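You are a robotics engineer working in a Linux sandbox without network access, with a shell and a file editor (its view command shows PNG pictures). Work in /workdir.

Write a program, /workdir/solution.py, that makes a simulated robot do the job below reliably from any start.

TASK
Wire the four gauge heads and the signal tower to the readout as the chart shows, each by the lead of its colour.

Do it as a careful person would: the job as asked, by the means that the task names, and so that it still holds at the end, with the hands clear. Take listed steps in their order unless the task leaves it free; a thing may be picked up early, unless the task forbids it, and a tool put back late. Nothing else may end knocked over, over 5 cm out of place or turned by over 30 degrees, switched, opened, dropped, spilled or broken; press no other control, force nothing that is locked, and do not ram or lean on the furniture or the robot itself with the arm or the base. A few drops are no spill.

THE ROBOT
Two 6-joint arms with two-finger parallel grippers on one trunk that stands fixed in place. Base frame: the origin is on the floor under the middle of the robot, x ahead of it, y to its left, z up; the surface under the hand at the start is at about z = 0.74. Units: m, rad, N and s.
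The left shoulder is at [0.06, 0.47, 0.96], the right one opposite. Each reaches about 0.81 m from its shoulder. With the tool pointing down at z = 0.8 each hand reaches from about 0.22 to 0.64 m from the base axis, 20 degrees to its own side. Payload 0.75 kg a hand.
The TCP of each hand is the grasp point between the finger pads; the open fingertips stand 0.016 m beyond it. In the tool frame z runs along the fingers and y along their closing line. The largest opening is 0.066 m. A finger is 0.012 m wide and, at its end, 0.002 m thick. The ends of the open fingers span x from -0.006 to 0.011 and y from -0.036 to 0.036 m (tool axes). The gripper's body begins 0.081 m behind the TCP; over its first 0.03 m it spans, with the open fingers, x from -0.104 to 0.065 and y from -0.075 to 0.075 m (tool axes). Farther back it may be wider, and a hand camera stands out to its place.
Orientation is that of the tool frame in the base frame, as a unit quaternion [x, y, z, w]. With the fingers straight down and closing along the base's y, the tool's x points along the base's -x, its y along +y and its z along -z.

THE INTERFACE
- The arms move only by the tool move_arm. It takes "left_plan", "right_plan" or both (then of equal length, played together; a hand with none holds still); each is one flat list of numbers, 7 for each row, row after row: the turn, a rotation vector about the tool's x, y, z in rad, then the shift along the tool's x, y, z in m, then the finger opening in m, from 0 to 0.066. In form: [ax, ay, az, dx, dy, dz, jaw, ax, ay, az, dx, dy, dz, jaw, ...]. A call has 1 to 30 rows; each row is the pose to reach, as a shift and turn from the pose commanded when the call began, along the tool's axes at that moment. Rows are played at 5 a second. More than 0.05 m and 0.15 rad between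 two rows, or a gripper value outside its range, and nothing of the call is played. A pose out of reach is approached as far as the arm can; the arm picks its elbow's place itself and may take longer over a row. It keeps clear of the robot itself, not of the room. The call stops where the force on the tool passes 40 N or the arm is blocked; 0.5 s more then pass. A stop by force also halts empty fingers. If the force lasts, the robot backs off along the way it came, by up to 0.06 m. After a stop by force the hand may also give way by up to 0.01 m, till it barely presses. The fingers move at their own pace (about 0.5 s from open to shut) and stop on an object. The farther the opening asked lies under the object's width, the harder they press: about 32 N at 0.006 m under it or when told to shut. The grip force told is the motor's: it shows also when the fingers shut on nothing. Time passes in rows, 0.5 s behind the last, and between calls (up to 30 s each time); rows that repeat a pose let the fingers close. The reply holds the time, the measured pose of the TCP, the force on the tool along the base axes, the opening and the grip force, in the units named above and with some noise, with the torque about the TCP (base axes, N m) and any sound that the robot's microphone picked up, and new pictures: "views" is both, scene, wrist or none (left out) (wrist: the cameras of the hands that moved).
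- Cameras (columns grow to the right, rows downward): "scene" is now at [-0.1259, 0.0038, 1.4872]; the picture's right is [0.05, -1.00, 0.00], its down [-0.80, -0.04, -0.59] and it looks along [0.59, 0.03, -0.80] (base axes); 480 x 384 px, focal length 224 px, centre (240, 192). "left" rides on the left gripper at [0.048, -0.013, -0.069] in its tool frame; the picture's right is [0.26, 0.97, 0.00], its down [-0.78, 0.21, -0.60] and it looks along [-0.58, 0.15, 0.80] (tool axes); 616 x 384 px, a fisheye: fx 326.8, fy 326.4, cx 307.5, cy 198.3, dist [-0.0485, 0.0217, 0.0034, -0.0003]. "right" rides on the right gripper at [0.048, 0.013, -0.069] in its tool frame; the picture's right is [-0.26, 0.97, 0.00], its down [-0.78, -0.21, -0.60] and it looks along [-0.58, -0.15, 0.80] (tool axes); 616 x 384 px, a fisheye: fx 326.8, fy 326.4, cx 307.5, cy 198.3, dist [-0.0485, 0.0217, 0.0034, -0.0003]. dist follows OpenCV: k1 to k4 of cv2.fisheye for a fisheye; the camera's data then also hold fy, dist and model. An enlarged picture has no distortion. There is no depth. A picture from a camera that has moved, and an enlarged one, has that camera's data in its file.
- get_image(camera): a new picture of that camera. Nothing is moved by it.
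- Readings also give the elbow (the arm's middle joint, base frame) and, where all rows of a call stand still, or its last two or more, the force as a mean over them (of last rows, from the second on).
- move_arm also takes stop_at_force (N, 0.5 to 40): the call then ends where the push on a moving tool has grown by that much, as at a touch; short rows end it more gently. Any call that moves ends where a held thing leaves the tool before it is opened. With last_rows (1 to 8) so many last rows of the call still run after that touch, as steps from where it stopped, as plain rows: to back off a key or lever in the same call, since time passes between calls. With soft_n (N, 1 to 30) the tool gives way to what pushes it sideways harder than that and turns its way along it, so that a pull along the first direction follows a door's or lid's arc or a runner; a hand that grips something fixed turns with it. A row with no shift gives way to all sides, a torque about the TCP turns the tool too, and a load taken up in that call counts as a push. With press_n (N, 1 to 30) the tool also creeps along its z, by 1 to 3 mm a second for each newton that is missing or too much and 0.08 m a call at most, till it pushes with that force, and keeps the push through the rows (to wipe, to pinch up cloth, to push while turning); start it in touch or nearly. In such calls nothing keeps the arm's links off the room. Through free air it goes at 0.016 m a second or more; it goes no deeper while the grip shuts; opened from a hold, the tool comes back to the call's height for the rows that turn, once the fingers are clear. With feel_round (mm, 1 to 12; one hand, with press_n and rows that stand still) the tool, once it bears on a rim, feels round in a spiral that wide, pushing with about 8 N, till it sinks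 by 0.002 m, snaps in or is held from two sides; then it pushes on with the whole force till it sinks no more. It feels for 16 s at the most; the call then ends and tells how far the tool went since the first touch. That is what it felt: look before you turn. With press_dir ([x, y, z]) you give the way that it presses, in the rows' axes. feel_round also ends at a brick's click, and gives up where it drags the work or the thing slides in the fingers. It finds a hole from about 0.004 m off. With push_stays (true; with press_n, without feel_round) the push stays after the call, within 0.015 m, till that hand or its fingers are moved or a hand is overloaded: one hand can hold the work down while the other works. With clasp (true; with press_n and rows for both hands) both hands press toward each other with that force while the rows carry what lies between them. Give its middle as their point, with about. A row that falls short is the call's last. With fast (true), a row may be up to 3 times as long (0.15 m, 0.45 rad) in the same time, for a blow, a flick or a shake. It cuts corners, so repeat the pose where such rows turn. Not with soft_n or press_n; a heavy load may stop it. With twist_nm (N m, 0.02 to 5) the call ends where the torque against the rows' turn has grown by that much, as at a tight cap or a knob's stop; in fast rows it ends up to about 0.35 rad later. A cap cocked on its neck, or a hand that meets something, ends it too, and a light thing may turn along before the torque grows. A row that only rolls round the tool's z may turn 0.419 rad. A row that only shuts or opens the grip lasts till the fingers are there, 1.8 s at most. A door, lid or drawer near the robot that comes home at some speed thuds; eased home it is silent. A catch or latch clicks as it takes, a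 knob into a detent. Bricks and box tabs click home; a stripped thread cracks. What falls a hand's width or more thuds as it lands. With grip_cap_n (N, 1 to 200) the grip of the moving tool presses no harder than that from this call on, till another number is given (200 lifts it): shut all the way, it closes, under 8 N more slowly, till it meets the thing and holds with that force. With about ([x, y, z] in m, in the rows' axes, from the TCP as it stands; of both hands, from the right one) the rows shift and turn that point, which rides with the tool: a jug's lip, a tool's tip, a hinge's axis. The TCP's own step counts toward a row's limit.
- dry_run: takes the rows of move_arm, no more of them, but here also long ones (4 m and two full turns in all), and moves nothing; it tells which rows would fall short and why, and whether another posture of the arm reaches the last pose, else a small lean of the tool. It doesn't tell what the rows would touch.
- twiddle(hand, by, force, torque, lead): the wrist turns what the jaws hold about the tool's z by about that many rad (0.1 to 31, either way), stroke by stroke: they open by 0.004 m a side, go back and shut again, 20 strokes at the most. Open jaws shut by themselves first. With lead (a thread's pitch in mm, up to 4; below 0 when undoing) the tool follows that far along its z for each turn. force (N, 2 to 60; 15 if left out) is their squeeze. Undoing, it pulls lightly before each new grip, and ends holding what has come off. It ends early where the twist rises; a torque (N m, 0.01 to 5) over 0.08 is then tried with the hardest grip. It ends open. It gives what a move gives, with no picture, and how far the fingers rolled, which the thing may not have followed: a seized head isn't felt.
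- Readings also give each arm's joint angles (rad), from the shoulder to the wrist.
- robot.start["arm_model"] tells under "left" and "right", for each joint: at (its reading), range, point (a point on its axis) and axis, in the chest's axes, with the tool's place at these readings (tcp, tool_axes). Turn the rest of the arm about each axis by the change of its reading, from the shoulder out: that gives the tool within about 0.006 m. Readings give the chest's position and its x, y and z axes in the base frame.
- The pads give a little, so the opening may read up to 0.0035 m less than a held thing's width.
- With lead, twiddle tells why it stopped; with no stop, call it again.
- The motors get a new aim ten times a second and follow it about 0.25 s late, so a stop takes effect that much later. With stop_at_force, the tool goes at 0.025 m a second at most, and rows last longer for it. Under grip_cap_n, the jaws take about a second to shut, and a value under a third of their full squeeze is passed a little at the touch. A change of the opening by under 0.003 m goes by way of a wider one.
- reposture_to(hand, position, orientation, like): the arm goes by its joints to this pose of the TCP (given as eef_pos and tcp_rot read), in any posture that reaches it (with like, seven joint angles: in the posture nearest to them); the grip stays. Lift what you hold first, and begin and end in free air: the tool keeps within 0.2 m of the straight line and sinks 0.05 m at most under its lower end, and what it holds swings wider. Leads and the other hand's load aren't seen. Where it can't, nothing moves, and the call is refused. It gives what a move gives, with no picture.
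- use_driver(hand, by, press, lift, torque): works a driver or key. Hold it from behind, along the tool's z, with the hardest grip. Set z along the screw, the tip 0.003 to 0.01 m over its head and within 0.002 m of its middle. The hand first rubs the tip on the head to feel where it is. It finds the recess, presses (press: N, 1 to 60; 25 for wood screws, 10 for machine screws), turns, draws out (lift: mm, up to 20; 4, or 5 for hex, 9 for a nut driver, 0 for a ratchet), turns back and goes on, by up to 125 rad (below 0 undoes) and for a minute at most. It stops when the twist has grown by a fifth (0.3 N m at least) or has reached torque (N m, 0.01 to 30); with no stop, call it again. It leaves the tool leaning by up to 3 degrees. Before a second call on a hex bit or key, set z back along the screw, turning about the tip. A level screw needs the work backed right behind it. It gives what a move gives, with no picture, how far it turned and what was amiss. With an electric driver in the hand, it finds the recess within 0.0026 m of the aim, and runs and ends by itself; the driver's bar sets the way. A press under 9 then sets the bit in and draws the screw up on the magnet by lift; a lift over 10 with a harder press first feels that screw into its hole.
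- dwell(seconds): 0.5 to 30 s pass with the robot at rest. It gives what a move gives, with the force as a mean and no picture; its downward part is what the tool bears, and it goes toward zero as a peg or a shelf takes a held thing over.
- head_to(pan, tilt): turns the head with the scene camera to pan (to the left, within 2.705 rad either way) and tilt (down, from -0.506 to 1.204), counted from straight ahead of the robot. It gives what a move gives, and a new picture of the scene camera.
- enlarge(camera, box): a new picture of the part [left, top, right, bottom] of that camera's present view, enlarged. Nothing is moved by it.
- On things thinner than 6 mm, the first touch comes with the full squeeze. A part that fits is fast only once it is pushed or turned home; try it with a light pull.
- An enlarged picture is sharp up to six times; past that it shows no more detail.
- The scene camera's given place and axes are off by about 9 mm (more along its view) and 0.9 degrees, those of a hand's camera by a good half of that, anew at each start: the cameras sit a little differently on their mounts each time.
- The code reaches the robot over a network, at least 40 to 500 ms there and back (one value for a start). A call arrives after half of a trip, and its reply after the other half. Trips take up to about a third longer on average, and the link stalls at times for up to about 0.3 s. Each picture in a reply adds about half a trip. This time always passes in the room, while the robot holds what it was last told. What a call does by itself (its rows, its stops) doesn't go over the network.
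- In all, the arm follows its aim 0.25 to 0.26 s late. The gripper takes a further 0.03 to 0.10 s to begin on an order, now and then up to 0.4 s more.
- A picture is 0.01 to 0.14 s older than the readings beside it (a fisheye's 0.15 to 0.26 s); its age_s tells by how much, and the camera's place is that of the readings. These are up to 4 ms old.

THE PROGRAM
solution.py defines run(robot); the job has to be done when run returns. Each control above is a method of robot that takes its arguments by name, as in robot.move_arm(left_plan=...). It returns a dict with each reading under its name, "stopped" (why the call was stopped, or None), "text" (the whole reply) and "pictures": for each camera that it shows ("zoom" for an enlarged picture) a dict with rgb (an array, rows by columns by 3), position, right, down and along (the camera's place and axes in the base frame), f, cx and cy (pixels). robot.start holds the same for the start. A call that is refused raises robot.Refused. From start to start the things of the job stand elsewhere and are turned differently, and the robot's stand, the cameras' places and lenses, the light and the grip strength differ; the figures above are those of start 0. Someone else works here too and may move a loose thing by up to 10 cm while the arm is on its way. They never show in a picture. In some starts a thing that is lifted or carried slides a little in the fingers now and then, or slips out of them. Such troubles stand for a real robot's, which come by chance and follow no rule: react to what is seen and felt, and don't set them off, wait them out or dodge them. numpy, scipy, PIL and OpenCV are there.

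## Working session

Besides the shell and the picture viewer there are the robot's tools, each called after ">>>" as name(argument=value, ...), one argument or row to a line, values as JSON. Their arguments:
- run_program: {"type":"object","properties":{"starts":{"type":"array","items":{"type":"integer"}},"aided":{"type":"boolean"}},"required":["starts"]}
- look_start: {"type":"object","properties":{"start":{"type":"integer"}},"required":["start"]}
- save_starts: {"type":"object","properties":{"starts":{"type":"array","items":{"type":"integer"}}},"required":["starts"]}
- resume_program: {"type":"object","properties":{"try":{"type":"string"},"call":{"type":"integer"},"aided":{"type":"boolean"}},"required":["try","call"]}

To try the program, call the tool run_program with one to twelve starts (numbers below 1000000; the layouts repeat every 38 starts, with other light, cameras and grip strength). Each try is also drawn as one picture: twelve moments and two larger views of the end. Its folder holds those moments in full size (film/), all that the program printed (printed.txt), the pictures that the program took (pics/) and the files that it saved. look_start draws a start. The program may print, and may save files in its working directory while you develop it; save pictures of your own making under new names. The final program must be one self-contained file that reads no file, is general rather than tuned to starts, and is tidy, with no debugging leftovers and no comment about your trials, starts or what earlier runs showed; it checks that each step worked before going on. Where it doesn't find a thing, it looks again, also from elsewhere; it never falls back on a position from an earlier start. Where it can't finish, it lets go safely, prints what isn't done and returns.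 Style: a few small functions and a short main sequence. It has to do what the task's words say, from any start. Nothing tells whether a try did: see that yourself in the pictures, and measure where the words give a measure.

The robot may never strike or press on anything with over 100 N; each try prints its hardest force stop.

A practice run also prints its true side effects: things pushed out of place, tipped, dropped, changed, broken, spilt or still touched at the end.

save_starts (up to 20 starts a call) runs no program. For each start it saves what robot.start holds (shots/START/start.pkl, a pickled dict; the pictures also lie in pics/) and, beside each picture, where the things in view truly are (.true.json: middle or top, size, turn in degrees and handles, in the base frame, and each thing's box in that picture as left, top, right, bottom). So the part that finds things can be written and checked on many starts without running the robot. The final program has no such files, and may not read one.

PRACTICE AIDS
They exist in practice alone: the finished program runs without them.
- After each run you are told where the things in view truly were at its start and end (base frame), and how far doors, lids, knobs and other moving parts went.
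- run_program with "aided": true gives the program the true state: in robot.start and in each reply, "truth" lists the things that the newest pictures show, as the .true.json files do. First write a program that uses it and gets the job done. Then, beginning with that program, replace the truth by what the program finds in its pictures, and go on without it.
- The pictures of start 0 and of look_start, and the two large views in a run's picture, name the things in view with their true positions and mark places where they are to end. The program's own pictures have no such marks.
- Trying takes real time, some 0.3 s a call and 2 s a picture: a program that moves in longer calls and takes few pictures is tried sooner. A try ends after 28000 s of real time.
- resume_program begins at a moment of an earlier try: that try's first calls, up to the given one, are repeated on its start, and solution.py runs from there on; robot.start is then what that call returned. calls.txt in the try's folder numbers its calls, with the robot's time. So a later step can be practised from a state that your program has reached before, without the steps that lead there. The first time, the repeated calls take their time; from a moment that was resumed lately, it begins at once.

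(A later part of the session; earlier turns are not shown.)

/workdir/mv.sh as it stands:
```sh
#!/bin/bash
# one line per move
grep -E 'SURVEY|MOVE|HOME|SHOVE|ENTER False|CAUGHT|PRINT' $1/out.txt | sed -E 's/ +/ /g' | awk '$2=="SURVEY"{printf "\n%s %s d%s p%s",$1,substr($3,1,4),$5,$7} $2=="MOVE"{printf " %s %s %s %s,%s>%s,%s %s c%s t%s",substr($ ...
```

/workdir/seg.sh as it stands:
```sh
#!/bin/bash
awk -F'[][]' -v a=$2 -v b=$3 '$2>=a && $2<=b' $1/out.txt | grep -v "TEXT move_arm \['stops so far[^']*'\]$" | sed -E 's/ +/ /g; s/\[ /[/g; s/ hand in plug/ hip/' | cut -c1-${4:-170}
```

View /workdir/tmp/m.png

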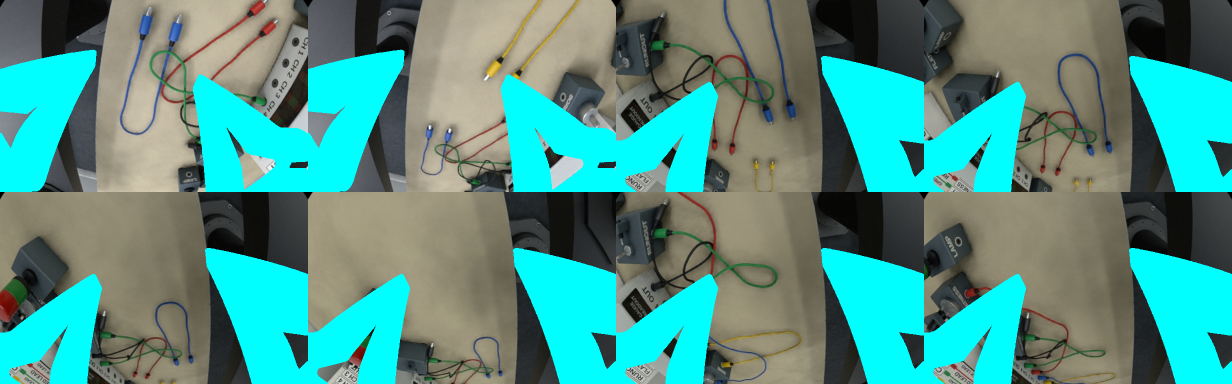

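>>> run_program(
  starts=[70,84,102,72,41,48,54,58,60,62,57,59],
)

```text
start 70: the program ran to its end; ended at 872 s after 569 calls; force stops 1, the hardest at 41 N; side effects: none; picture: runs/031_start70/film.png
truly, at the start (base frame, m): blue lead middle [0.313, -0.054, 0.743]; blue plug middle [0.288, 0.08, 0.747], turned 177.0 degrees; blue plug middle [0.332, 0.081, 0.747], turned 12.0 degrees; yellow lead middle [0.426, 0.387, 0.743]; yellow plug middle [0.368, 0.263, 0.747], turned -11.0 degrees; yellow plug middle [0.41, 0.251, 0.747], turned 161.0 degrees; green lead middle [0.263, -0.337, 0.742]; green plug middle [0.313, -0.21, 0.747], turned -31.0 degrees; green plug middle [0.35, -0.233, 0.747], turned -31.0 degrees; red lead middle [0.404, 0.043, 0.743]; red plug middle [0.447, 0.172, 0.747], turned 146.0 degrees; red plug middle [0.486, 0.152, 0.747], turned 145.0 degrees; black lead middle [0.393, -0.283, 0.743]; black plug middle [0.384, -0.144, 0.747], turned 159.0 degrees; black plug middle [0.425, -0.159, 0.747], turned -16.0 degrees; runout head middle [0.514, -0.136, 0.787], turned -105.0 degrees
truly, at the end (base frame, m): blue lead middle [0.476, 0.252, 0.76]; blue plug middle [0.53, 0.111, 0.77], turned 94.0 degrees; blue plug middle [0.614, 0.405, 0.771], turned 153.0 degrees; yellow lead middle [0.388, 0.208, 0.751]; yellow plug middle [0.529, 0.158, 0.77], turned 93.0 degrees; yellow plug middle [0.508, 0.258, 0.77], turned 98.0 degrees; green lead middle [0.37, -0.023, 0.754]; green plug middle [0.533, 0.02, 0.77], turned 94.0 degrees; green plug middle [0.458, -0.121, 0.77], turned -113.0 degrees; red lead middle [0.447, -0.099, 0.767]; red plug middle [0.53, -0.257, 0.77], turned -92.0 degrees; red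 plug middle [0.531, 0.065, 0.77], turned 92.0 degrees; black lead middle [0.408, -0.18, 0.751]; black plug middle [0.533, -0.026, 0.77], turned 89.0 degrees; black plug middle [0.486, -0.345, 0.769], turned 85.0 degrees; signal tower middle [0.544, -0.346, 0.814], turned -91.0 degrees
Looking again: the black plug does not lie as it seemed to.
Looking again: out of the right arm's reach.
Looking again: the right arm fell short (stopped in row 2 (right hand): the force on the tool passed its limit at 41 N (the readings are from after the stop); the commanded pose is now the measured one).

start 84: the program ran to its end; ended at 806 s after 563 calls; force stops 0; side effects: none; picture: runs/031_start84/film.png
truly, at the start (base frame, m): blue lead middle [0.272, -0.139, 0.743]; blue plug middle [0.272, -0.003, 0.747], turned 166.0 degrees; blue plug middle [0.315, -0.01, 0.747], turned 2.0 degrees; yellow lead middle [0.35, 0.224, 0.743]; yellow plug middle [0.404, 0.099, 0.747], turned 38.0 degrees; yellow plug middle [0.441, 0.122, 0.747], turned -150.0 degrees; green lead middle [0.328, -0.4, 0.743]; green plug middle [0.309, -0.266, 0.747], turned 179.0 degrees; green plug middle [0.351, -0.266, 0.747], turned 6.0 degrees; red lead middle [0.423, -0.123, 0.743]; red plug middle [0.43, 0.013, 0.747], turned 162.0 degrees; red plug middle [0.473, 0.004, 0.747], turned 161.0 degrees; black lead middle [0.401, -0.449, 0.743]; black plug middle [0.388, -0.313, 0.747], turned 138.0 degrees; black plug middle [0.433, -0.317, 0.747], turned 2.0 degrees; flatness head middle [0.5, -0.403, 0.81], turned -89.0 degrees
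truly, at the end (base frame, m): blue lead middle [0.459, 0.104, 0.756]; blue plug middle [0.615, 0.232, 0.77], turned -82.0 degrees; blue plug middle [0.523, -0.044, 0.77], turned -99.0 degrees; yellow lead middle [0.397, 0.073, 0.751]; yellow plug middle [0.493, 0.101, 0.77], turned -64.0 degrees; yellow plug middle [0.524, 0.002, 0.77], turned 90.0 degrees; green lead middle [0.389, -0.247, 0.756]; green plug middle [0.523, -0.137, 0.77], turned -91.0 degrees; green plug middle [0.474, -0.288, 0.77], turned 88.0 degrees; red lead middle [0.419, -0.232, 0.762]; red plug middle [0.523, -0.091, 0.77], turned -92.0 degrees; red plug middle [0.451, -0.378, 0.77], turned 93.0 degrees; black lead middle [0.439, -0.31, 0.77]; black plug middle [0.566, -0.447, 0.77], turned 88.0 degrees; flatness head middle [0.509, -0.381, 0.81], turned -93.0 degrees; finger cot jar middle [0.315, 0.785, 0.769], turned -90.0 degrees
Looking again: a head in the way did not follow the hand.

start 102: the program did not end by itself; ended at 468 s after 315 calls; force stops 0; side effects: black lead is still touched; picture: runs/031_start102/film.png
truly, at the start (base frame, m): blue lead middle [0.376, 0.072, 0.749]; blue plug middle [0.277, 0.163, 0.747], turned -145.0 degrees; blue plug middle [0.311, 0.189, 0.747], turned 40.0 degrees; yellow lead middle [0.417, 0.335, 0.743]; yellow plug middle [0.401, 0.199, 0.747], turned 7.0 degrees; yellow plug middle [0.444, 0.201, 0.747], turned 179.0 degrees; green lead middle [0.306, -0.344, 0.743]; green plug middle [0.27, -0.213, 0.747], turned -179.0 degrees; green plug middle [0.314, -0.208, 0.747], turned 12.0 degrees; red lead middle [0.373, -0.057, 0.743]; red plug middle [0.394, 0.078, 0.747], turned 157.0 degrees; red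 plug middle [0.435, 0.064, 0.747], turned 147.0 degrees; black lead middle [0.42, -0.337, 0.743]; black plug middle [0.39, -0.204, 0.747], turned 178.0 degrees; black plug middle [0.434, -0.202, 0.747], turned 9.0 degrees; runout head middle [0.53, -0.197, 0.787], turned -96.0 degrees
truly, at the end (base frame, m): blue lead middle [0.376, 0.072, 0.748]; blue plug middle [0.277, 0.163, 0.747], turned -145.0 degrees; blue plug middle [0.311, 0.189, 0.747], turned 40.0 degrees; yellow lead middle [0.417, 0.335, 0.743]; yellow plug middle [0.401, 0.199, 0.747], turned 7.0 degrees; yellow plug middle [0.444, 0.201, 0.747], turned 179.0 degrees; green lead middle [0.306, -0.344, 0.743]; green plug middle [0.27, -0.213, 0.747], turned -179.0 degrees; green plug middle [0.313, -0.208, 0.747], turned 7.0 degrees; red lead middle [0.373, -0.057, 0.743]; red plug middle [0.394, 0.078, 0.747], turned 157.0 degrees; red plug middle [0.435, 0.064, 0.747], turned 148.0 degrees; black lead middle [0.381, -0.188, 0.768]; black plug middle [0.388, -0.155, 0.75], turned 179.0 degrees; black plug middle [0.491, -0.071, 0.77], turned 87.0 degrees; runout head middle [0.53, -0.197, 0.787], turned -96.0 degrees
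Looking again: something holds the black plug back.
Looking again: the black plug does not lie as it seemed to.
Looking again: the black plug does not lie as it seemed to.
Looking again: the fingers missed the black cable.
Looking again: the black plug does not lie as it seemed to.
Looking again: the fingers missed the black cable.

start 72: the program ran to its end; ended at 560 s after 426 calls; force stops 1, the hardest at 40 N; side effects: none; picture: runs/031_start72/film.png
truly, at the start (base frame, m): blue lead middle [0.376, -0.038, 0.743]; blue plug middle [0.313, 0.082, 0.747], turned -170.0 degrees; blue plug middle [0.355, 0.096, 0.747], turned 42.0 degrees; yellow lead middle [0.489, 0.405, 0.743]; yellow plug middle [0.421, 0.287, 0.747], turned -16.0 degrees; yellow plug middle [0.462, 0.272, 0.747], turned 157.0 degrees; green lead middle [0.361, -0.27, 0.744]; green plug middle [0.272, -0.167, 0.747], turned 32.0 degrees; green plug middle [0.308, -0.145, 0.747], turned 29.0 degrees; red lead middle [0.464, 0.077, 0.743]; red plug middle [0.375, 0.181, 0.747], turned -155.0 degrees; red plug middle [0.413, 0.203, 0.747], turned -156.0 degrees; black lead middle [0.401, -0.232, 0.743]; black plug middle [0.406, -0.095, 0.747], turned 168.0 degrees; black plug middle [0.448, -0.105, 0.747], turned 153.0 degrees; gauge readout middle [0.608, 0.073, 0.8], turned -80.0 degrees
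truly, at the end (base frame, m): blue lead middle [0.494, 0.276, 0.754]; blue plug middle [0.641, 0.394, 0.77], turned -132.0 degrees; blue plug middle [0.529, 0.107, 0.77], turned -76.0 degrees; yellow lead middle [0.457, 0.13, 0.753]; yellow plug middle [0.521, 0.151, 0.77], turned -81.0 degrees; yellow plug middle [0.503, 0.292, 0.77], turned 99.0 degrees; green lead middle [0.401, -0.067, 0.753]; green plug middle [0.544, 0.016, 0.77], turned 102.0 degrees; green plug middle [0.516, -0.14, 0.77], turned -130.0 degrees; red lead middle [0.489, -0.112, 0.773]; red plug middle [0.536, 0.061, 0.77], turned -81.0 degrees; red plug middle [0.525, -0.26, 0.77], turned -82.0 degrees; black lead middle [0.46, -0.214, 0.76]; black plug middle [0.527, -0.351, 0.77], turned 87.0 degrees; black plug middle [0.551, -0.03, 0.77], turned 100.0 degrees; gauge readout middle [0.608, 0.073, 0.8], turned -80.0 degrees
Looking again: the left arm fell short (stopped in row 4 (left hand): the force on the tool passed its limit at 40 N (the readings are from after the stop); the commanded pose is now the measured one).

start 41: the program ran to its end; ended at 3273 s after 1950 calls; force stops 2, the hardest at 40 N; side effects: none; picture: runs/031_start41/film.png
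truly, at the start (base frame, m): blue lead middle [0.266, -0.032, 0.743]; blue plug middle [0.311, 0.097, 0.747], turned -29.0 degrees; blue plug middle [0.35, 0.075, 0.747], turned -28.0 degrees; yellow lead middle [0.443, 0.411, 0.743]; yellow plug middle [0.413, 0.277, 0.747], turned 2.0 degrees; yellow plug middle [0.457, 0.275, 0.747], turned 174.0 degrees; green lead middle [0.298, -0.302, 0.743]; green plug middle [0.264, -0.17, 0.747], turned -180.0 degrees; green plug middle [0.307, -0.166, 0.747], turned 11.0 degrees; red lead middle [0.453, 0.063, 0.743]; red plug middle [0.367, 0.169, 0.747], turned -156.0 degrees; red plug middle [0.406, 0.19, 0.747], turned -158.0 degrees; black lead middle [0.423, -0.264, 0.743]; black plug middle [0.378, -0.136, 0.747], turned -175.0 degrees; black plug middle [0.421, -0.128, 0.747], turned 16.0 degrees; runout head middle [0.53, -0.139, 0.787], turned -94.0 degrees
truly, at the end (base frame, m): blue lead middle [0.45, 0.18, 0.765]; blue plug middle [0.549, 0.37, 0.77], turned -59.0 degrees; blue plug middle [0.486, 0.031, 0.77], turned -60.0 degrees; yellow lead middle [0.448, 0.06, 0.757]; yellow plug middle [0.463, 0.072, 0.77], turned 118.0 degrees; yellow plug middle [0.495, 0.219, 0.77], turned 127.0 degrees; green lead middle [0.377, -0.091, 0.752]; green plug middle [0.531, -0.048, 0.77], turned 114.0 degrees; green plug middle [0.475, -0.133, 0.77], turned -91.0 degrees; red lead middle [0.453, -0.162, 0.773]; red plug middle [0.508, -0.009, 0.77], turned -61.0 degrees; red plug middle [0.479, -0.23, 0.77], turned -106.0 degrees; black lead middle [0.483, -0.22, 0.752]; thickness head middle [0.601, 0.399, 0.815], turned -62.0 degrees; flatness head middle [0.535, -0.245, 0.81], turned -105.0 degrees; bore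 head middle [0.545, 0.253, 0.797], turned -55.0 degrees
Looking again: the yellow plug does not lie as it seemed to.
Looking again: the yellow plug does not lie as it seemed to.
Looking again: the yellow plug does not lie as it seemed to.
Looking again: the right arm fell short (stopped in row 3 (right hand): the held thing left the tool; the commanded pose is now the measured one).
Looking again: the fingers do not hold the red plug.
Looking again: the left hand did not arrive.
Looking again: the red plug does not lie as it seemed to.
Looking again: the red plug does not lie as it seemed to.
Looking again: the red plug does not lie as it seemed to.
Looking again: the right arm fell short (stopped in row 14 (right hand): the force on the tool passed its limit at 40 N (the readings are from after the stop); the commanded pose is now the measured one).
Beginning anew: the right arm fell short (out of reach).
Beginning anew: the right arm fell short (out of reach).
Looking again: the right arm fell short (stopped in row 6 (right hand): the force on the tool passed its limit at 40 N (the readings are from after the stop); the commanded pose is now the measured one).
Looking again: the right hand did not arrive.
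Looking again: the fingers missed the yellow cable.
Looking again: the yellow plug does not lie as it seemed to.
Looking again: the yellow plug does not lie as it seemed to.
Looking again: the yellow plug does not lie as it seemed to.
Looking again: the yellow plug does not lie as it seemed to.
Looking again: the yellow plug does not lie as it seemed to.
Looking again: something holds the yellow plug back.
Not done: the black lead is plugged in at 1 of its 2 ends.

start 48: the program ran to its end; ended at 587 s after 443 calls; force stops 0; side effects: none; picture: runs/031_start48/film.png
truly, at the start (base frame, m): blue lead middle [0.344, 0.013, 0.743]; blue plug middle [0.288, 0.138, 0.747], turned 160.0 degrees; blue plug middle [0.331, 0.147, 0.747], turned 17.0 degrees; yellow lead middle [0.347, 0.36, 0.743]; yellow plug middle [0.379, 0.227, 0.747], turned 27.0 degrees; yellow plug middle [0.419, 0.244, 0.747], turned -160.0 degrees; green lead middle [0.356, -0.321, 0.743]; green plug middle [0.308, -0.194, 0.747], turned -173.0 degrees; green plug middle [0.351, -0.185, 0.747], turned 25.0 degrees; red lead middle [0.427, -0.024, 0.744]; red plug middle [0.428, 0.108, 0.747], turned 169.0 degrees; red plug middle [0.476, 0.107, 0.747], turned 165.0 degrees; black lead middle [0.44, -0.318, 0.743]; black plug middle [0.438, -0.182, 0.747], turned 151.0 degrees; black plug middle [0.481, -0.189, 0.747], turned -3.0 degrees; flatness head middle [0.532, -0.302, 0.81], turned -97.0 degrees
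truly, at the end (base frame, m): blue lead middle [0.457, 0.228, 0.777]; blue plug middle [0.513, 0.052, 0.77], turned -84.0 degrees; blue plug middle [0.464, 0.353, 0.77], turned 104.0 degrees; yellow lead middle [0.38, 0.173, 0.753]; yellow plug middle [0.505, 0.097, 0.77], turned -77.0 degrees; yellow plug middle [0.511, 0.241, 0.77], turned 72.0 degrees; green lead middle [0.438, -0.18, 0.766]; green plug middle [0.529, -0.039, 0.77], turned -82.0 degrees; green plug middle [0.533, -0.182, 0.77], turned -97.0 degrees; red lead middle [0.432, -0.157, 0.768]; red plug middle [0.521, 0.006, 0.77], turned 103.0 degrees; red plug middle [0.474, -0.295, 0.769], turned 79.0 degrees; black lead middle [0.47, -0.254, 0.755]; black plug middle [0.539, -0.084, 0.77], turned 103.0 degrees; thickness head middle [0.52, 0.368, 0.815], turned -75.0 degrees; flatness head middle [0.532, -0.302, 0.81], turned -97.0 degrees

start 54: the program ran to its end; ended at 604 s after 465 calls; force stops 1, the hardest at 60 N; side effects: none; picture: runs/031_start54/film.png
truly, at the start (base frame, m): blue lead middle [0.276, 0.064, 0.743]; blue plug middle [0.242, 0.196, 0.747], turned 178.0 degrees; blue plug middle [0.286, 0.2, 0.747], turned 9.0 degrees; yellow lead middle [0.43, 0.336, 0.743]; yellow plug middle [0.339, 0.234, 0.747], turned -27.0 degrees; yellow plug middle [0.376, 0.211, 0.747], turned 145.0 degrees; green lead middle [0.245, -0.301, 0.743]; green plug middle [0.259, -0.165, 0.747], turned 158.0 degrees; green plug middle [0.301, -0.177, 0.747], turned -7.0 degrees; red lead middle [0.355, -0.064, 0.745]; red plug middle [0.375, 0.069, 0.747], turned -11.0 degrees; red plug middle [0.411, 0.054, 0.748], turned 161.0 degrees; black lead middle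 [0.358, -0.314, 0.743]; black plug middle [0.376, -0.18, 0.747], turned 158.0 degrees; black plug middle [0.418, -0.192, 0.747], turned -11.0 degrees; flatness head middle [0.463, -0.307, 0.81], turned -83.0 degrees
truly, at the end (base frame, m): blue lead middle [0.412, 0.194, 0.759]; blue plug middle [0.584, 0.327, 0.769], turned -63.0 degrees; blue plug middle [0.449, 0.047, 0.77], turned 96.0 degrees; yellow lead middle [0.345, 0.184, 0.751]; yellow plug middle [0.446, 0.093, 0.77], turned -93.0 degrees; yellow plug middle [0.476, 0.224, 0.77], turned -96.0 degrees; green lead middle [0.339, -0.131, 0.755]; green plug middle [0.453, -0.044, 0.77], turned -91.0 degrees; green plug middle [0.482, -0.203, 0.771], turned -89.0 degrees; red lead middle [0.342, -0.156, 0.765]; red plug middle [0.451, 0.001, 0.77], turned -86.0 degrees; red plug middle [0.406, -0.314, 0.77], turned -52.0 degrees; black lead middle [0.38, -0.258, 0.754]; black plug middle [0.455, -0.091, 0.77], turned 93.0 degrees; black plug middle [0.513, -0.397, 0.77], turned 97.0 degrees; flatness head middle [0.463, -0.307, 0.81], turned -83.0 degrees
Looking again: the right arm fell short (stopped in row 1 (right hand): the force on the tool passed its limit at 60 N (the readings are from after the stop); the commanded pose is now the measured one).

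start 58: the program ran to its end; ended at 735 s after 568 calls; force stops 0; side effects: none; picture: runs/031_start58/film.png
truly, at the start (base frame, m): blue lead middle [0.313, -0.002, 0.744]; blue plug middle [0.298, 0.139, 0.747], turned 15.0 degrees; blue plug middle [0.341, 0.124, 0.747], turned 2.0 degrees; yellow lead middle [0.459, 0.293, 0.743]; yellow plug middle [0.425, 0.168, 0.747], turned -17.0 degrees; yellow plug middle [0.465, 0.153, 0.747], turned 159.0 degrees; green lead middle [0.307, -0.466, 0.744]; green plug middle [0.263, -0.322, 0.747], turned 167.0 degrees; green plug middle [0.308, -0.349, 0.747], turned 21.0 degrees; red lead middle [0.36, -0.086, 0.744]; red plug middle [0.384, 0.046, 0.747], turned 159.0 degrees; red plug middle [0.427, 0.034, 0.747], turned 153.0 degrees; black lead middle [0.384, -0.446, 0.746]; black plug middle [0.423, -0.319, 0.747], turned -19.0 degrees; black plug middle [0.459, -0.339, 0.748], turned 154.0 degrees; flatness head middle [0.56, -0.405, 0.81], turned -90.0 degrees
truly, at the end (base frame, m): blue lead middle [0.458, 0.038, 0.772]; blue plug middle [0.507, 0.24, 0.77], turned 118.0 degrees; blue plug middle [0.511, -0.037, 0.77], turned 87.0 degrees; yellow lead middle [0.383, 0.049, 0.752]; yellow plug middle [0.511, 0.01, 0.77], turned -90.0 degrees; yellow plug middle [0.517, 0.122, 0.77], turned 96.0 degrees; green lead middle [0.38, -0.189, 0.752]; green plug middle [0.51, -0.128, 0.77], turned 85.0 degrees; green plug middle [0.502, -0.288, 0.77], turned 82.0 degrees; red lead middle [0.45, -0.211, 0.773]; red plug middle [0.511, -0.083, 0.77], turned 65.0 degrees; red plug middle [0.501, -0.405, 0.77], turned 95.0 degrees; black lead middle [0.476, -0.348, 0.754]; black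 plug middle [0.509, -0.174, 0.77], turned -92.0 degrees; black plug middle [0.63, -0.465, 0.77], turned 107.0 degrees; finger cot jar middle [0.315, 0.785, 0.769], turned -90.0 degrees
Looking again: the red plug cannot be pushed in as it is held.
Looking again: the red plug does not lie as it seemed to.
Looking again: the red plug does not lie as it seemed to.
Looking again: the red plug does not lie as it seemed to.

start 60: the program ran to its end; ended at 763 s after 531 calls; force stops 0; side effects: none; picture: runs/031_start60/film.png
truly, at the start (base frame, m): blue lead middle [0.256, -0.135, 0.743]; blue plug middle [0.231, -0.013, 0.747], turned -178.0 degrees; blue plug middle [0.275, -0.01, 0.747], turned 9.0 degrees; yellow lead middle [0.404, 0.345, 0.743]; yellow plug middle [0.392, 0.209, 0.747], turned 10.0 degrees; yellow plug middle [0.435, 0.212, 0.747], turned -178.0 degrees; green lead middle [0.292, -0.368, 0.743]; green plug middle [0.258, -0.236, 0.747], turned 170.0 degrees; green plug middle [0.302, -0.232, 0.747], turned 14.0 degrees; red lead middle [0.386, -0.104, 0.743]; red plug middle [0.382, 0.011, 0.747], turned -162.0 degrees; red plug middle [0.423, 0.026, 0.747], turned -167.0 degrees; black lead middle [0.381, -0.343, 0.743]; black plug middle [0.342, -0.212, 0.747], turned 14.0 degrees; black plug middle [0.386, -0.206, 0.747], turned -175.0 degrees; gauge readout middle [0.53, -0.027, 0.8], turned -83.0 degrees
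truly, at the end (base frame, m): blue lead middle [0.342, 0.155, 0.755]; blue plug middle [0.439, 0.333, 0.771], turned -72.0 degrees; blue plug middle [0.452, 0.01, 0.77], turned -90.0 degrees; yellow lead middle [0.329, 0.128, 0.752]; yellow plug middle [0.447, 0.056, 0.77], turned 87.0 degrees; yellow plug middle [0.47, 0.195, 0.77], turned -89.0 degrees; green lead middle [0.351, -0.188, 0.756]; green plug middle [0.431, -0.236, 0.77], turned -95.0 degrees; green plug middle [0.462, -0.081, 0.77], turned 128.0 degrees; red lead middle [0.391, -0.199, 0.763]; red plug middle [0.457, -0.036, 0.77], turned 98.0 degrees; red plug middle [0.452, -0.355, 0.77], turned 81.0 degrees; black lead middle [0.427, -0.303, 0.758]; black plug middle [0.469, -0.127, 0.77], turned 96.0 degrees; thickness head middle [0.492, 0.357, 0.815], turned -66.0 degrees; flatness head middle [0.51, -0.355, 0.81], turned -90.0 degrees

start 62: the program ran to its end; ended at 788 s after 505 calls; force stops 0; side effects: none; picture: runs/031_start62/film.png
truly, at the start (base frame, m): blue lead middle [0.361, 0.016, 0.743]; blue plug middle [0.277, 0.124, 0.747], turned -156.0 degrees; blue plug middle [0.316, 0.145, 0.747], turned 116.0 degrees; yellow lead middle [0.481, 0.348, 0.743]; yellow plug middle [0.387, 0.249, 0.747], turned -31.0 degrees; yellow plug middle [0.424, 0.224, 0.747], turned 141.0 degrees; green lead middle [0.253, -0.338, 0.742]; green plug middle [0.294, -0.208, 0.747], turned -27.0 degrees; green plug middle [0.333, -0.228, 0.747], turned -27.0 degrees; red lead middle [0.402, -0.125, 0.744]; red plug middle [0.44, 0.01, 0.748], turned 162.0 degrees; red plug middle [0.476, -0.015, 0.747], turned 150.0 degrees; black lead middle [0.426, -0.351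, 0.743]; black plug middle [0.414, -0.216, 0.747], turned 167.0 degrees; black plug middle [0.458, -0.219, 0.747], turned 6.0 degrees; bore head middle [0.557, 0.211, 0.797], turned -100.0 degrees
truly, at the end (base frame, m): blue lead middle [0.461, 0.226, 0.767]; blue plug middle [0.544, 0.064, 0.77], turned -99.0 degrees; blue plug middle [0.539, 0.374, 0.77], turned -111.0 degrees; yellow lead middle [0.399, 0.18, 0.751]; yellow plug middle [0.552, 0.109, 0.77], turned -140.0 degrees; yellow plug middle [0.5, 0.221, 0.77], turned -98.0 degrees; green lead middle [0.393, -0.106, 0.756]; green plug middle [0.531, -0.027, 0.77], turned -100.0 degrees; green plug middle [0.512, -0.195, 0.77], turned -96.0 degrees; red lead middle [0.438, -0.135, 0.761]; red plug middle [0.502, -0.305, 0.77], turned -94.0 degrees; red plug middle [0.538, 0.018, 0.77], turned 83.0 degrees; black lead middle [0.427, -0.216, 0.756]; black plug middle [0.483, -0.388, 0.77], turned -116.0 degrees; black plug middle [0.524, -0.073, 0.77], turned 85.0 degrees; signal tower middle [0.54, -0.407, 0.814], turned -108.0 degrees
Looking again: the left arm fell short (stopped in row 11 (left hand): the held thing left the tool; the commanded pose is now the measured one).
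Looking again: the red plug does not lie as it seemed to.
Looking again: the right arm fell short (stopped in row 8 (right hand): the held thing left the tool; the commanded pose is now the measured one).

start 57: the program ran to its end; ended at 938 s after 573 calls; force stops 0; side effects: none; picture: runs/031_start57/film.png
truly, at the start (base frame, m): blue lead middle [0.302, -0.028, 0.743]; blue plug middle [0.294, 0.108, 0.747], turned 169.0 degrees; blue plug middle [0.338, 0.103, 0.747], turned 5.0 degrees; yellow lead middle [0.478, 0.371, 0.743]; yellow plug middle [0.397, 0.261, 0.747], turned -21.0 degrees; yellow plug middle [0.436, 0.241, 0.747], turned 150.0 degrees; green lead middle [0.331, -0.341, 0.743]; green plug middle [0.305, -0.208, 0.747], turned 177.0 degrees; green plug middle [0.349, -0.206, 0.747], turned 7.0 degrees; red lead middle [0.409, -0.031, 0.743]; red plug middle [0.387, 0.103, 0.747], turned 175.0 degrees; red plug middle [0.431, 0.103, 0.747], turned 173.0 degrees; black lead middle [0.455, -0.3, 0.743]; black plug middle [0.443, -0.172, 0.747], turned -174.0 degrees; black plug middle [0.486, -0.165, 0.747], turned 11.0 degrees; gauge readout middle [0.555, 0.007, 0.8], turned -91.0 degrees
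truly, at the end (base frame, m): blue lead middle [0.377, 0.198, 0.755]; blue plug middle [0.499, 0.336, 0.771], turned -123.0 degrees; blue plug middle [0.482, 0.054, 0.77], turned 99.0 degrees; yellow lead middle [0.421, 0.24, 0.759]; yellow plug middle [0.483, 0.101, 0.77], turned -89.0 degrees; yellow plug middle [0.466, 0.223, 0.77], turned 80.0 degrees; green lead middle [0.41, -0.18, 0.763]; green plug middle [0.481, -0.038, 0.77], turned -92.0 degrees; green plug middle [0.52, -0.196, 0.77], turned -112.0 degrees; red lead middle [0.412, -0.156, 0.769]; red plug middle [0.482, 0.008, 0.77], turned 93.0 degrees; red plug middle [0.484, -0.306, 0.77], turned 100.0 degrees; black lead middle [0.449, -0.249, 0.755]; black plug middle [0.479, -0.083, 0.77], turned 88.0 degrees; thickness head middle [0.558, 0.336, 0.815], turned -90.0 degrees; flatness head middle [0.541, -0.296, 0.81], turned -80.0 degrees
Looking again: the black plug cannot be pushed in as it is held.

start 59: the program ran to its end; ended at 988 s after 582 calls; force stops 0; side effects: none; picture: runs/031_start59/film.png
truly, at the start (base frame, m): blue lead middle [0.334, -0.123, 0.743]; blue plug middle [0.288, -0.002, 0.747], turned -158.0 degrees; blue plug middle [0.328, 0.016, 0.747], turned 27.0 degrees; yellow lead middle [0.372, 0.287, 0.743]; yellow plug middle [0.381, 0.151, 0.747], turned 18.0 degrees; yellow plug middle [0.424, 0.161, 0.747], turned -170.0 degrees; green lead middle [0.3, -0.403, 0.743]; green plug middle [0.285, -0.267, 0.747], turned 172.0 degrees; green plug middle [0.329, -0.269, 0.747], turned 3.0 degrees; red lead middle [0.455, -0.081, 0.743]; red plug middle [0.38, 0.033, 0.747], turned -166.0 degrees; red plug middle [0.42, 0.051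, 0.747], turned -164.0 degrees; black lead middle [0.489, -0.312, 0.743]; black plug middle [0.42, -0.195, 0.747], turned -161.0 degrees; black plug middle [0.46, -0.179, 0.747], turned -167.0 degrees; flatness head middle [0.529, -0.347, 0.811], turned -92.0 degrees
truly, at the end (base frame, m): blue lead middle [0.371, 0.147, 0.756]; blue plug middle [0.441, 0.306, 0.77], turned 173.0 degrees; blue plug middle [0.51, 0.004, 0.77], turned -85.0 degrees; yellow lead middle [0.364, 0.115, 0.752]; yellow plug middle [0.51, 0.049, 0.77], turned -89.0 degrees; yellow plug middle [0.474, 0.189, 0.77], turned 58.0 degrees; green lead middle [0.422, -0.213, 0.757]; green plug middle [0.51, -0.089, 0.77], turned -90.0 degrees; green plug middle [0.538, -0.233, 0.77], turned -170.0 degrees; red lead middle [0.44, -0.201, 0.761]; red plug middle [0.511, -0.043, 0.77], turned -91.0 degrees; red plug middle [0.487, -0.371, 0.77], turned 83.0 degrees; black lead middle [0.452, -0.254, 0.756]; black plug middle [0.511, -0.135, 0.77], turned -91.0 degrees; flatness head middle [0.543, -0.383, 0.81], turned -102.0 degrees; thickness head middle [0.499, 0.299, 0.815], turned -97.0 degrees
Looking again: the yellow plug cannot be pushed in as it is held.
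```

```bash
cd /workdir; tail -5 runs/031_start102/printed.txt; ls runs/031_start102 | grep -v '^v'; tail -3 runs/031_start102/calls.txt; tail -6 runs/031_start102/out.txt | cut -c1-220; ./mv.sh runs/031_start102; ./mv.sh runs/031_start41 | cut -c1-150
```

```text
Looking again: the black plug does not lie as it seemed to.
Looking again: the black plug does not lie as it seemed to.
Looking again: the fingers missed the black cable.
Looking again: the black plug does not lie as it seemed to.
Looking again: the fingers missed the black cable.
calls.txt
film
film.png
out.txt
pics
printed.txt
solution.py
start.pkl
313 466.3 s enlarge
314 467.5 s move_arm
315 468.4 s move_arm
[309]     go r 22 (308.2 -212.7 788.0 y96.3 r0.0 t23.0) err [-2.2 -0.3  1.1] F [1.1, 0.7, 1.2] 0.029 
[310]     go r 1 (308.2 -212.7 772.9 y96.3 r0.0 t23.0) err [-1.8  0.7 -0.2] F [-1.4, -1.7, 1.5] 0.029 
[311]   plug v052_green.jpg (305.7 -190.9 745.9 y95.7 r0.0 t1.3) d (2.0 0.1 -1.4 y-0.6 r0.0 t1.3) f 0.72 hand in plug (-20.5 1.4 27.3 y0.8 r-0.0 t21.4)
[312]     go r 1 (307.7 -211.1 759.1 y95.7 r0.0 t24.3) err [-2.   1.3 -0.5] F [0.7, -0.2, 0.8] 0.029 
[313]   plug v053_green.jpg (305.8 -191.3 745.6 y95.4 r0.0 t1.1) d (-0.4 -0.0 -0.3 y-0.3 r-0.0 t-0.2) f 0.70 hand in plug (-18.1 1.8 13.3 y0.6 r-0.1 t23.1)
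[314]     go r 1 (307.7 -211.3 749.9 y95.4 r0.0 t24.1) err [-1.6 -1.1 -1. ] F [-1.8, -1.6, 1.9] 0.029 

[63] v002 d0 p10 shove red
[97] v003 d0 p10 shove black
[126] v004 d0 p10 r black connect 427,-186>497,-70 r0.0 c0.7 t0.00 True/2
[158] v013 d1 p9 r black connect 381,-185>652,-289 r0.0 c3.6 t0.01 miss miss miss miss !something holds the black plug back.
[222] v043 d1 p9 r black connect 387,-134>652,-289 r0.0 c7.1 t0.13 !the black plug does not lie as it seemed to.
[236] v045 d1 p9 r black hand_over 387,-134>400,-300 r0.0 c9.4 t0.14 !the black plug does not lie as it seemed to.
[250] v047 d1 p9 r black tug 416,-201>401,-269 r0.0 c10.1 t0.14 !the fingers missed the black cable.
[272] v048 d1 p9 r black connect 384,-136>652,-289 r0.0 c10.2 t0.14 !the black plug does not lie as it seemed to.
[286] v050 d1 p9 r black tug 395,-193>400,-283 r-16.0 c11.7 t0.16 !the fingers missed the black cable.
[308] v051 d1 p9 r green connect 306,-192>478,-189 r0.0 c1.1 t0.00

[58] v002 d0 p10 shove red
[85] v003 d0 p10 l yellow connect 408,266>555,159 r0.0 c0.7 t0.00 True/1
[114] v012 d1 p9 l yellow connect 484,273>499,273 r0.0 c1.4 t0.09 !the yellow plug does not lie as it seemed to.
[126] v014 d1 p9 l yellow hand_over 484,273>430,330 r-8.0 c4.1 t0.09 !the yellow plug does not lie as it seemed to.
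[138] v016 d1 p9 l yellow connect 484,273>499,273 r0.0 c4.0 t0.07 !the yellow plug does not lie as it seemed to.
[150] v018 d1 p9 l yellow tug 442,288>373,302 r16.0 c4.4 t0.10
[171] v019 d1 p9 l yellow connect 418,296>499,273 r0.0 c3.1 t0.00 True/1
[200] v028 d2 p8 r black connect 374,-121>536,-23 r0.0 c0.8 t0.00 False/1 !the right arm fell short (stopped in row 3 (right hand): the
[231] v037 d2 p7 l blue connect 357,84>555,104 r0.0 c0.8 t0.00 True/1
[260] v046 d3 p6 l blue connect 311,113>552,429 r0.0 c1.8 t0.01 True/1
[289] v055 d4 p5 r black connect 469,-135>652,-248 r32.0 c1.6 t0.00 True/2
[342] v067 d5 p4 r green connect 306,-153>483,-132 r0.0 c0.7 t0.00 True/1
[393] v076 d6 p3 r green connect 261,-158>552,12 r16.0 c4.7 t0.26 True/1
[422] v085 d7 p2 l red connect 358,180>553,58 r0.0 c1.9 t0.07 !the fingers do not hold the red plug.
[466] v088 d7 p2 l red hand_over 358,183>310,60 r0.0 c4.5 t0.06 !the left hand did not arrive.
[511] v092 d7 p2 l red connect 365,179>553,58 r0.0 c4.6 t0.05 True/1
[562] v101 d8 p1 r red tug 434,94>445,5 r-16.0 c8.0 t0.44
[608] v102 d8 p1 l red tug 405,119>352,73 r0.0 c8.2 t0.92
[655] v103 d8 p1 r red connect 372,154>491,-230 r0.0 c8.1 t0.46 !the red plug does not lie as it seemed to.
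[689] v105 d8 p1 r red tug 389,69>408,1 r0.0 c10.1 t0.46
[735] v106 d7 p2 l yellow connect 515,129>530,132 r0.0 c3.7 t0.00 True/2
[849] v156 d8 p1 r red connect 377,106>491,-230 r0.0 c10.3 t0.61 !the red plug does not lie as it seemed to.
[883] v158 d8 p1 r red hand_over 377,106>370,-210 r0.0 c12.6 t0.61 !the red plug does not lie as it seemed to.
[917] v160 d8 p1 r red tug 412,-17>390,-61 r0.0 c12.9 t0.61
[963] v161 d8 p1 r red connect 392,65>491,-230 r0.0 c10.2 t0.51 !the right arm fell short (stopped in row 14 (right hand): th
[1012] v165 d8 p1 !the right arm fell short (out of reach).
[1027] v166 d8 p1 !the right arm fell short (out of reach).
[1040] v167 d8 p1 r red connect 418,62>491,-230 r0.0 c12.5 t0.61 !the right arm fell short (stopped in row 6 (right hand): the
[1086] v171 d8 p1 r red connect 406,30>491,-230 r0.0 c11.0 t0.40 !the right hand did not arrive.
[1131] v175 d7 p2 l yellow tug 424,46>368,117 r-16.0 c13.6 t0.74 !the fingers missed the yellow cable.
[1254] v215 d7 p2 r yellow connect 447,7>470,76 r16.0 c15.7 t0.74 !the yellow plug does not lie as it seemed to.
[1288] v217 d7 p1 r yellow tug 425,48>348,96 r0.0 c12.9 t0.61
[1330] v218 d7 p2 r yellow connect 429,19>471,77 r16.0 c14.5 t0.71 !the yellow plug does not lie as it seemed to.
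[1366] v221 d7 p2 r yellow hand_over 429,19>340,90 r8.0 c15.9 t0.75 !the yellow plug does not lie as it seemed to.
[1400] v223 d7 p2 r yellow tug 414,61>347,121 r0.0 c16.6 t0.75
[1443] v224 d7 p2 l yellow connect 427,37>472,80 r0.0 c12.3 t0.46 !the yellow plug does not lie as it seemed to.
[1477] v226 d7 p2 l yellow hand_over 427,37>340,90 r0.0 c14.4 t0.49 !the yellow plug does not lie as it seemed to.
[1511] v228 d7 p2 r red hand_over 397,23>370,-210 r0.0 c13.4 t0.53
[1555] v232 d7 p2 r red connect 366,-205>491,-230 r0.0 c7.0 t0.01 True/2
[1610] v244 d8 p1 l yellow connect 427,37>472,80 r0.0 c11.2 t0.28 caught-13 !something holds the yellow plug back.
[1664] v257 d7 p2 r blue connect 420,95>495,40 r0.0 c0.9 t0.01 True/1
[1798] v308 d8 p0 r yellow connect 428,102>472,80 r0.0 c12.5 t0.68 True/2
[1875] v320 d9 p0 shove blue
[1928] v321 d9 p0 !the black lead is plugged in at 1 of its 2 ends.
```

```bash
cd /workdir && free -m; dmesg 2>/dev/null | tail -3; cat /sys/fs/cgroup/memory.max /sys/fs/cgroup/memory.events 2>/dev/null; df -h /workdir | tail -1; ls -la --time-style=full-iso runs/031_start102 | awk '{print $7,$9}' | sort | sed -n '1,4p;$p'; grep SURVEY runs/031_start102/out.txt; for d in runs/031_*; do echo $d $(tail -1 $d/out.txt|cut -c1-40); done
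```

```text
               total        used        free      shared  buff/cache   available
Mem:            3984         406        3101          13         744        3578
Swap:              0           0           0
/dev/vda        252G   13G   69G  15% /
 
00:00:00.000000000 calls.txt
00:00:00.000000000 film.png
04:04:55.038596245 solution.py
04:23:44.015968803 .
[63] SURVEY v002_survey.jpg done 0 plugs 10 t 168
[97] SURVEY v003_survey.jpg done 0 plugs 10 t 404
[126] SURVEY v004_survey.jpg done 0 plugs 10 t 544
[158] SURVEY v013_survey.jpg done 1 plugs 9 t 713
[222] SURVEY v043_survey.jpg done 1 plugs 9 t 854
[236] SURVEY v045_survey.jpg done 1 plugs 9 t 877
[250] SURVEY v047_survey.jpg done 1 plugs 9 t 908
[272] SURVEY v048_survey.jpg done 1 plugs 9 t 951
[286] SURVEY v050_survey.jpg done 1 plugs 9 t 974
[308] SURVEY v051_survey.jpg done 1 plugs 9 t 1027
runs/031_start102 [314] go r 1 (307.7 -211.3 749.9 y95
runs/031_start41 [1950] END t 4192 3273.2
runs/031_start48 [443] END t 1177 585.6
runs/031_start54 [465] END t 1178 602.6
runs/031_start57 [573] END t 1604 934.8
runs/031_start58 [568] END t 1416 733.5
runs/031_start59 [582] END t 1506 982.5
runs/031_start60 [531] END t 1414 759.8
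runs/031_start62 [505] END t 1338 783.4
runs/031_start70 [569] END t 1441 867.4
runs/031_start72 [426] END t 1193 559.3
runs/031_start84 [563] END t 1704 804.7
```

View /workdir/runs/031_start102/film.png

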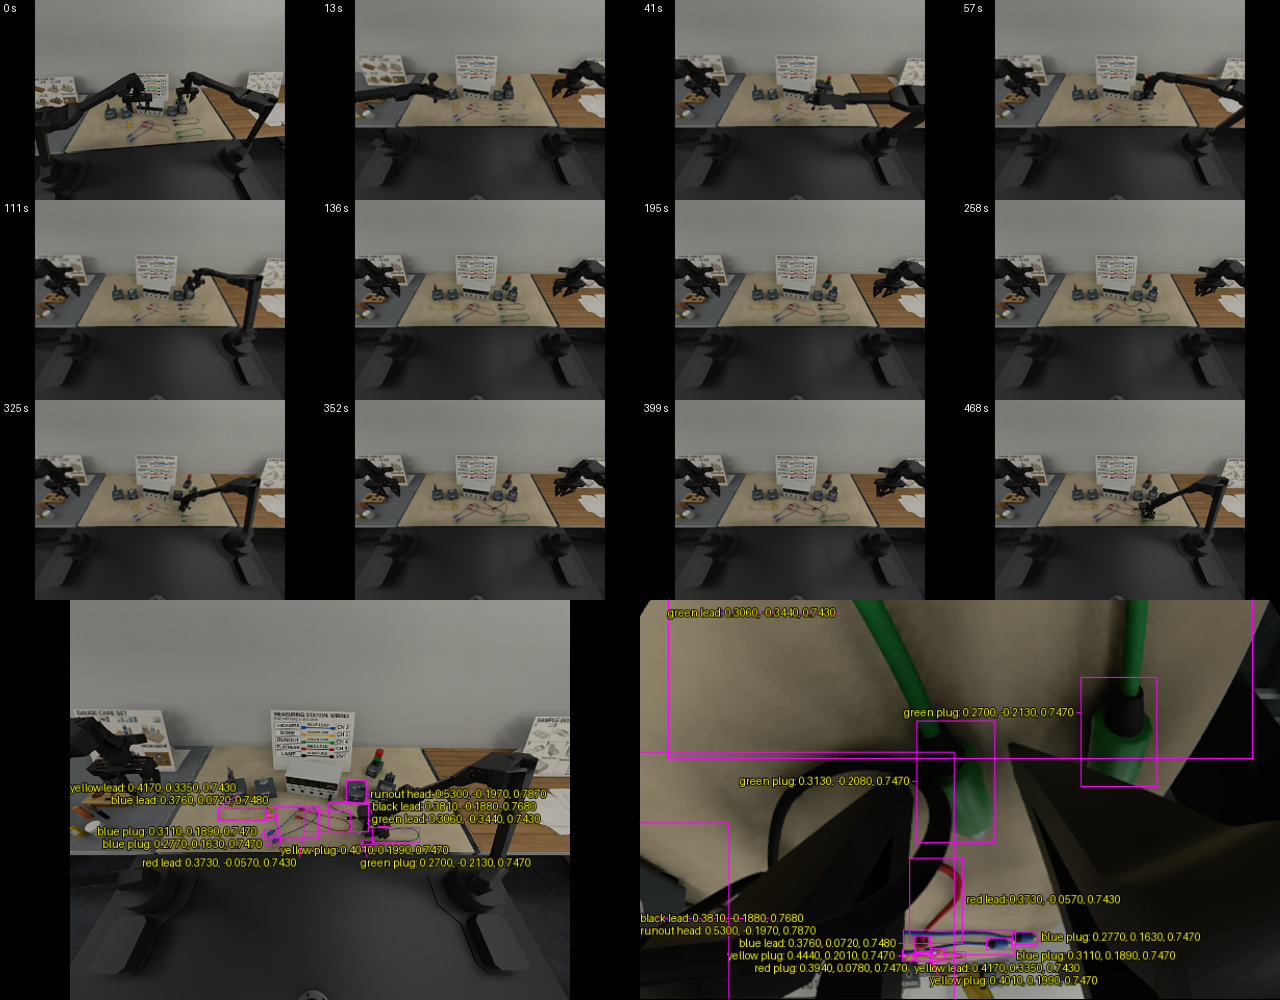

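```bash
cd /workdir && cat cl.py; python3 cl.py 031_102 16 17 18 21 26 31 36 41; ./seg.sh runs/031_start102 200 222 150 | tail -22
```

```text
import cv2,numpy as np,sys,glob
d=sys.argv[1]; ims=[]
for n in sys.argv[2:]:
    if '_' in n: d=n; continue
    f=glob.glob('runs/%s/v%03d_*.jpg'%(d.replace('_','_start'),int(n)))[0]; i=cv2.resize(cv2.imread(f),(400,400)); cv2.putText(i,d+' '+n,(5,390),0,0.6,(255,255,255),2); ims.append(i)
while len(ims)%4: ims.append(ims[0]*0)
cv2.imwrite('tmp/m.png',np.vstack([np.hstack(ims[k:k+4]) for k in range(0,len(ims),4)]))
[200] go r 2 (636.8 -278.1 768.9 y-34.3 r-0.1 t21.6) err [-4. 10.4 -3.6] F [-8.7, 0.7, -0.4] 0.0137 push 1
[201] go r 2 (636.8 -278.1 768.9 y-34.3 r-0.1 t21.6) err [-4. 10.3 -3.6] F [-3.3, 4.1, 0.8] 0.0137 push 3
[202] go r 2 (636.8 -278.1 768.9 y-34.3 r-0.1 t21.6) err [-4.4 10.2 -3.5] F [-10.9, 1.9, 0.1] 0.0137 push 4
[202] ENTER False (-14.4 5.5 -1.8 y1.0 r-0.4 t-0.8)
[203] go r 1 (619.2 -264.9 766.9 y-34.3 r-0.1 t21.6) err [-2.3 0.8 -5.3] F [7.4, 4.0, -2.3] 0.0137 
[204] plug v038_black.jpg (631.4 -274.7 766.2 y-35.7 r-0.5 t-0.1) d (-0.1 0.0 0.2 y-0.0 r-0.0 t-0.1) f 0.58 hip (-18.0 0.2 -4.7 y1.4 r-0.1 t21.7)
[204] ring2 v039_ring.jpg (654.9 -290.3 771.5 y-35.5 r0.0 t-0.0) d (-1.2 0.4 0.1 y0.1 r0.0 t-0.0) f 0.79
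[204] ring2 v040_ring.jpg (654.9 -290.3 771.5 y-35.4 r0.0 t-0.0) d (-1.3 0.4 0.1 y0.3 r0.0 t-0.0) f 0.79
[205] go r 1 (620.6 -266.2 765.6 y-34.1 r-0.1 t21.7) err [5.9 3.5 7.1] F [-1.0, -1.3, -1.6] 0.0137 
[206] plug v041_black.jpg (640.9 -273.4 777.8 y-35.7 r1.2 t0.7) d (-0.0 -0.0 0.2 y-0.0 r0.0 t0.4) f 0.54 hip (-18.0 0.2 -4.8 y1.4 r-0.1 t21.3)
[206] ring2 v042_ring.jpg (655.3 -291.1 771.4 y-35.5 r0.0 t-0.0) d (0.7 -0.4 -0.1 y-0.0 r0.0 t-0.0) f 0.40
[207] go r 1 (624.2 -269.2 765.4 y-34.1 r-0.1 t21.3) err [-5.5 -1.8 -6.4] F [0.6, 0.3, 1.0] 0.0137 
[208] go r 1 (618.8 -264.7 766.9 y-34.1 r-0.1 t21.6) err [-0.3 -1.9 -3. ] F [7.8, 3.5, -2.3] 0.0137 
[208] PRINT Looking again: something holds the black plug back.
[209] go r 28 (371.8 -203.8 745.0 y63.8 r0.0 t15.0) err [3. 3. 1.8] F [1.4, 0.6, 2.1] 0.0137 
[210] go r 1 (374.8 -200.9 746.8 y64.2 r-0.3 t15.2) err [-0.7 -1.4 -0.1] F [-0.6, -1.3, 0.3] 0.0137 
[212] go r 2 (370.6 -210.5 780.3 y64.2 r-0.5 t14.8) err [-2. -0.7 -3.6] F [3.4, 2.2, -2.5] 0.0295 
[213] go r 15 (280.0 -500.0 1030.0 y0.0 r-0.0 t0.0) err [-1.9 1.5 -3.2] F [0.0, -0.4, -2.5] 0.0295 
[222] SURVEY v043_survey.jpg done 1 plugs 9 t 854
[222] HEADS black (652.9 -289.5 770.0 y-35.4 r0.0 t-0.0) 0.59; red (480.5 -313.5 770.0 y-25.5 r0.0 t-0.0) 1.01;
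[222] MOVE right black (387.9 -134.4 747.3 y108.0 r0.0 t-0.0) grip (-21.0 0.0 -4.4 y-0.0 r0.0 t15.0) connect (652.9 -289.5 770.0 y-35.4 r0.0 t-0.0) co
```

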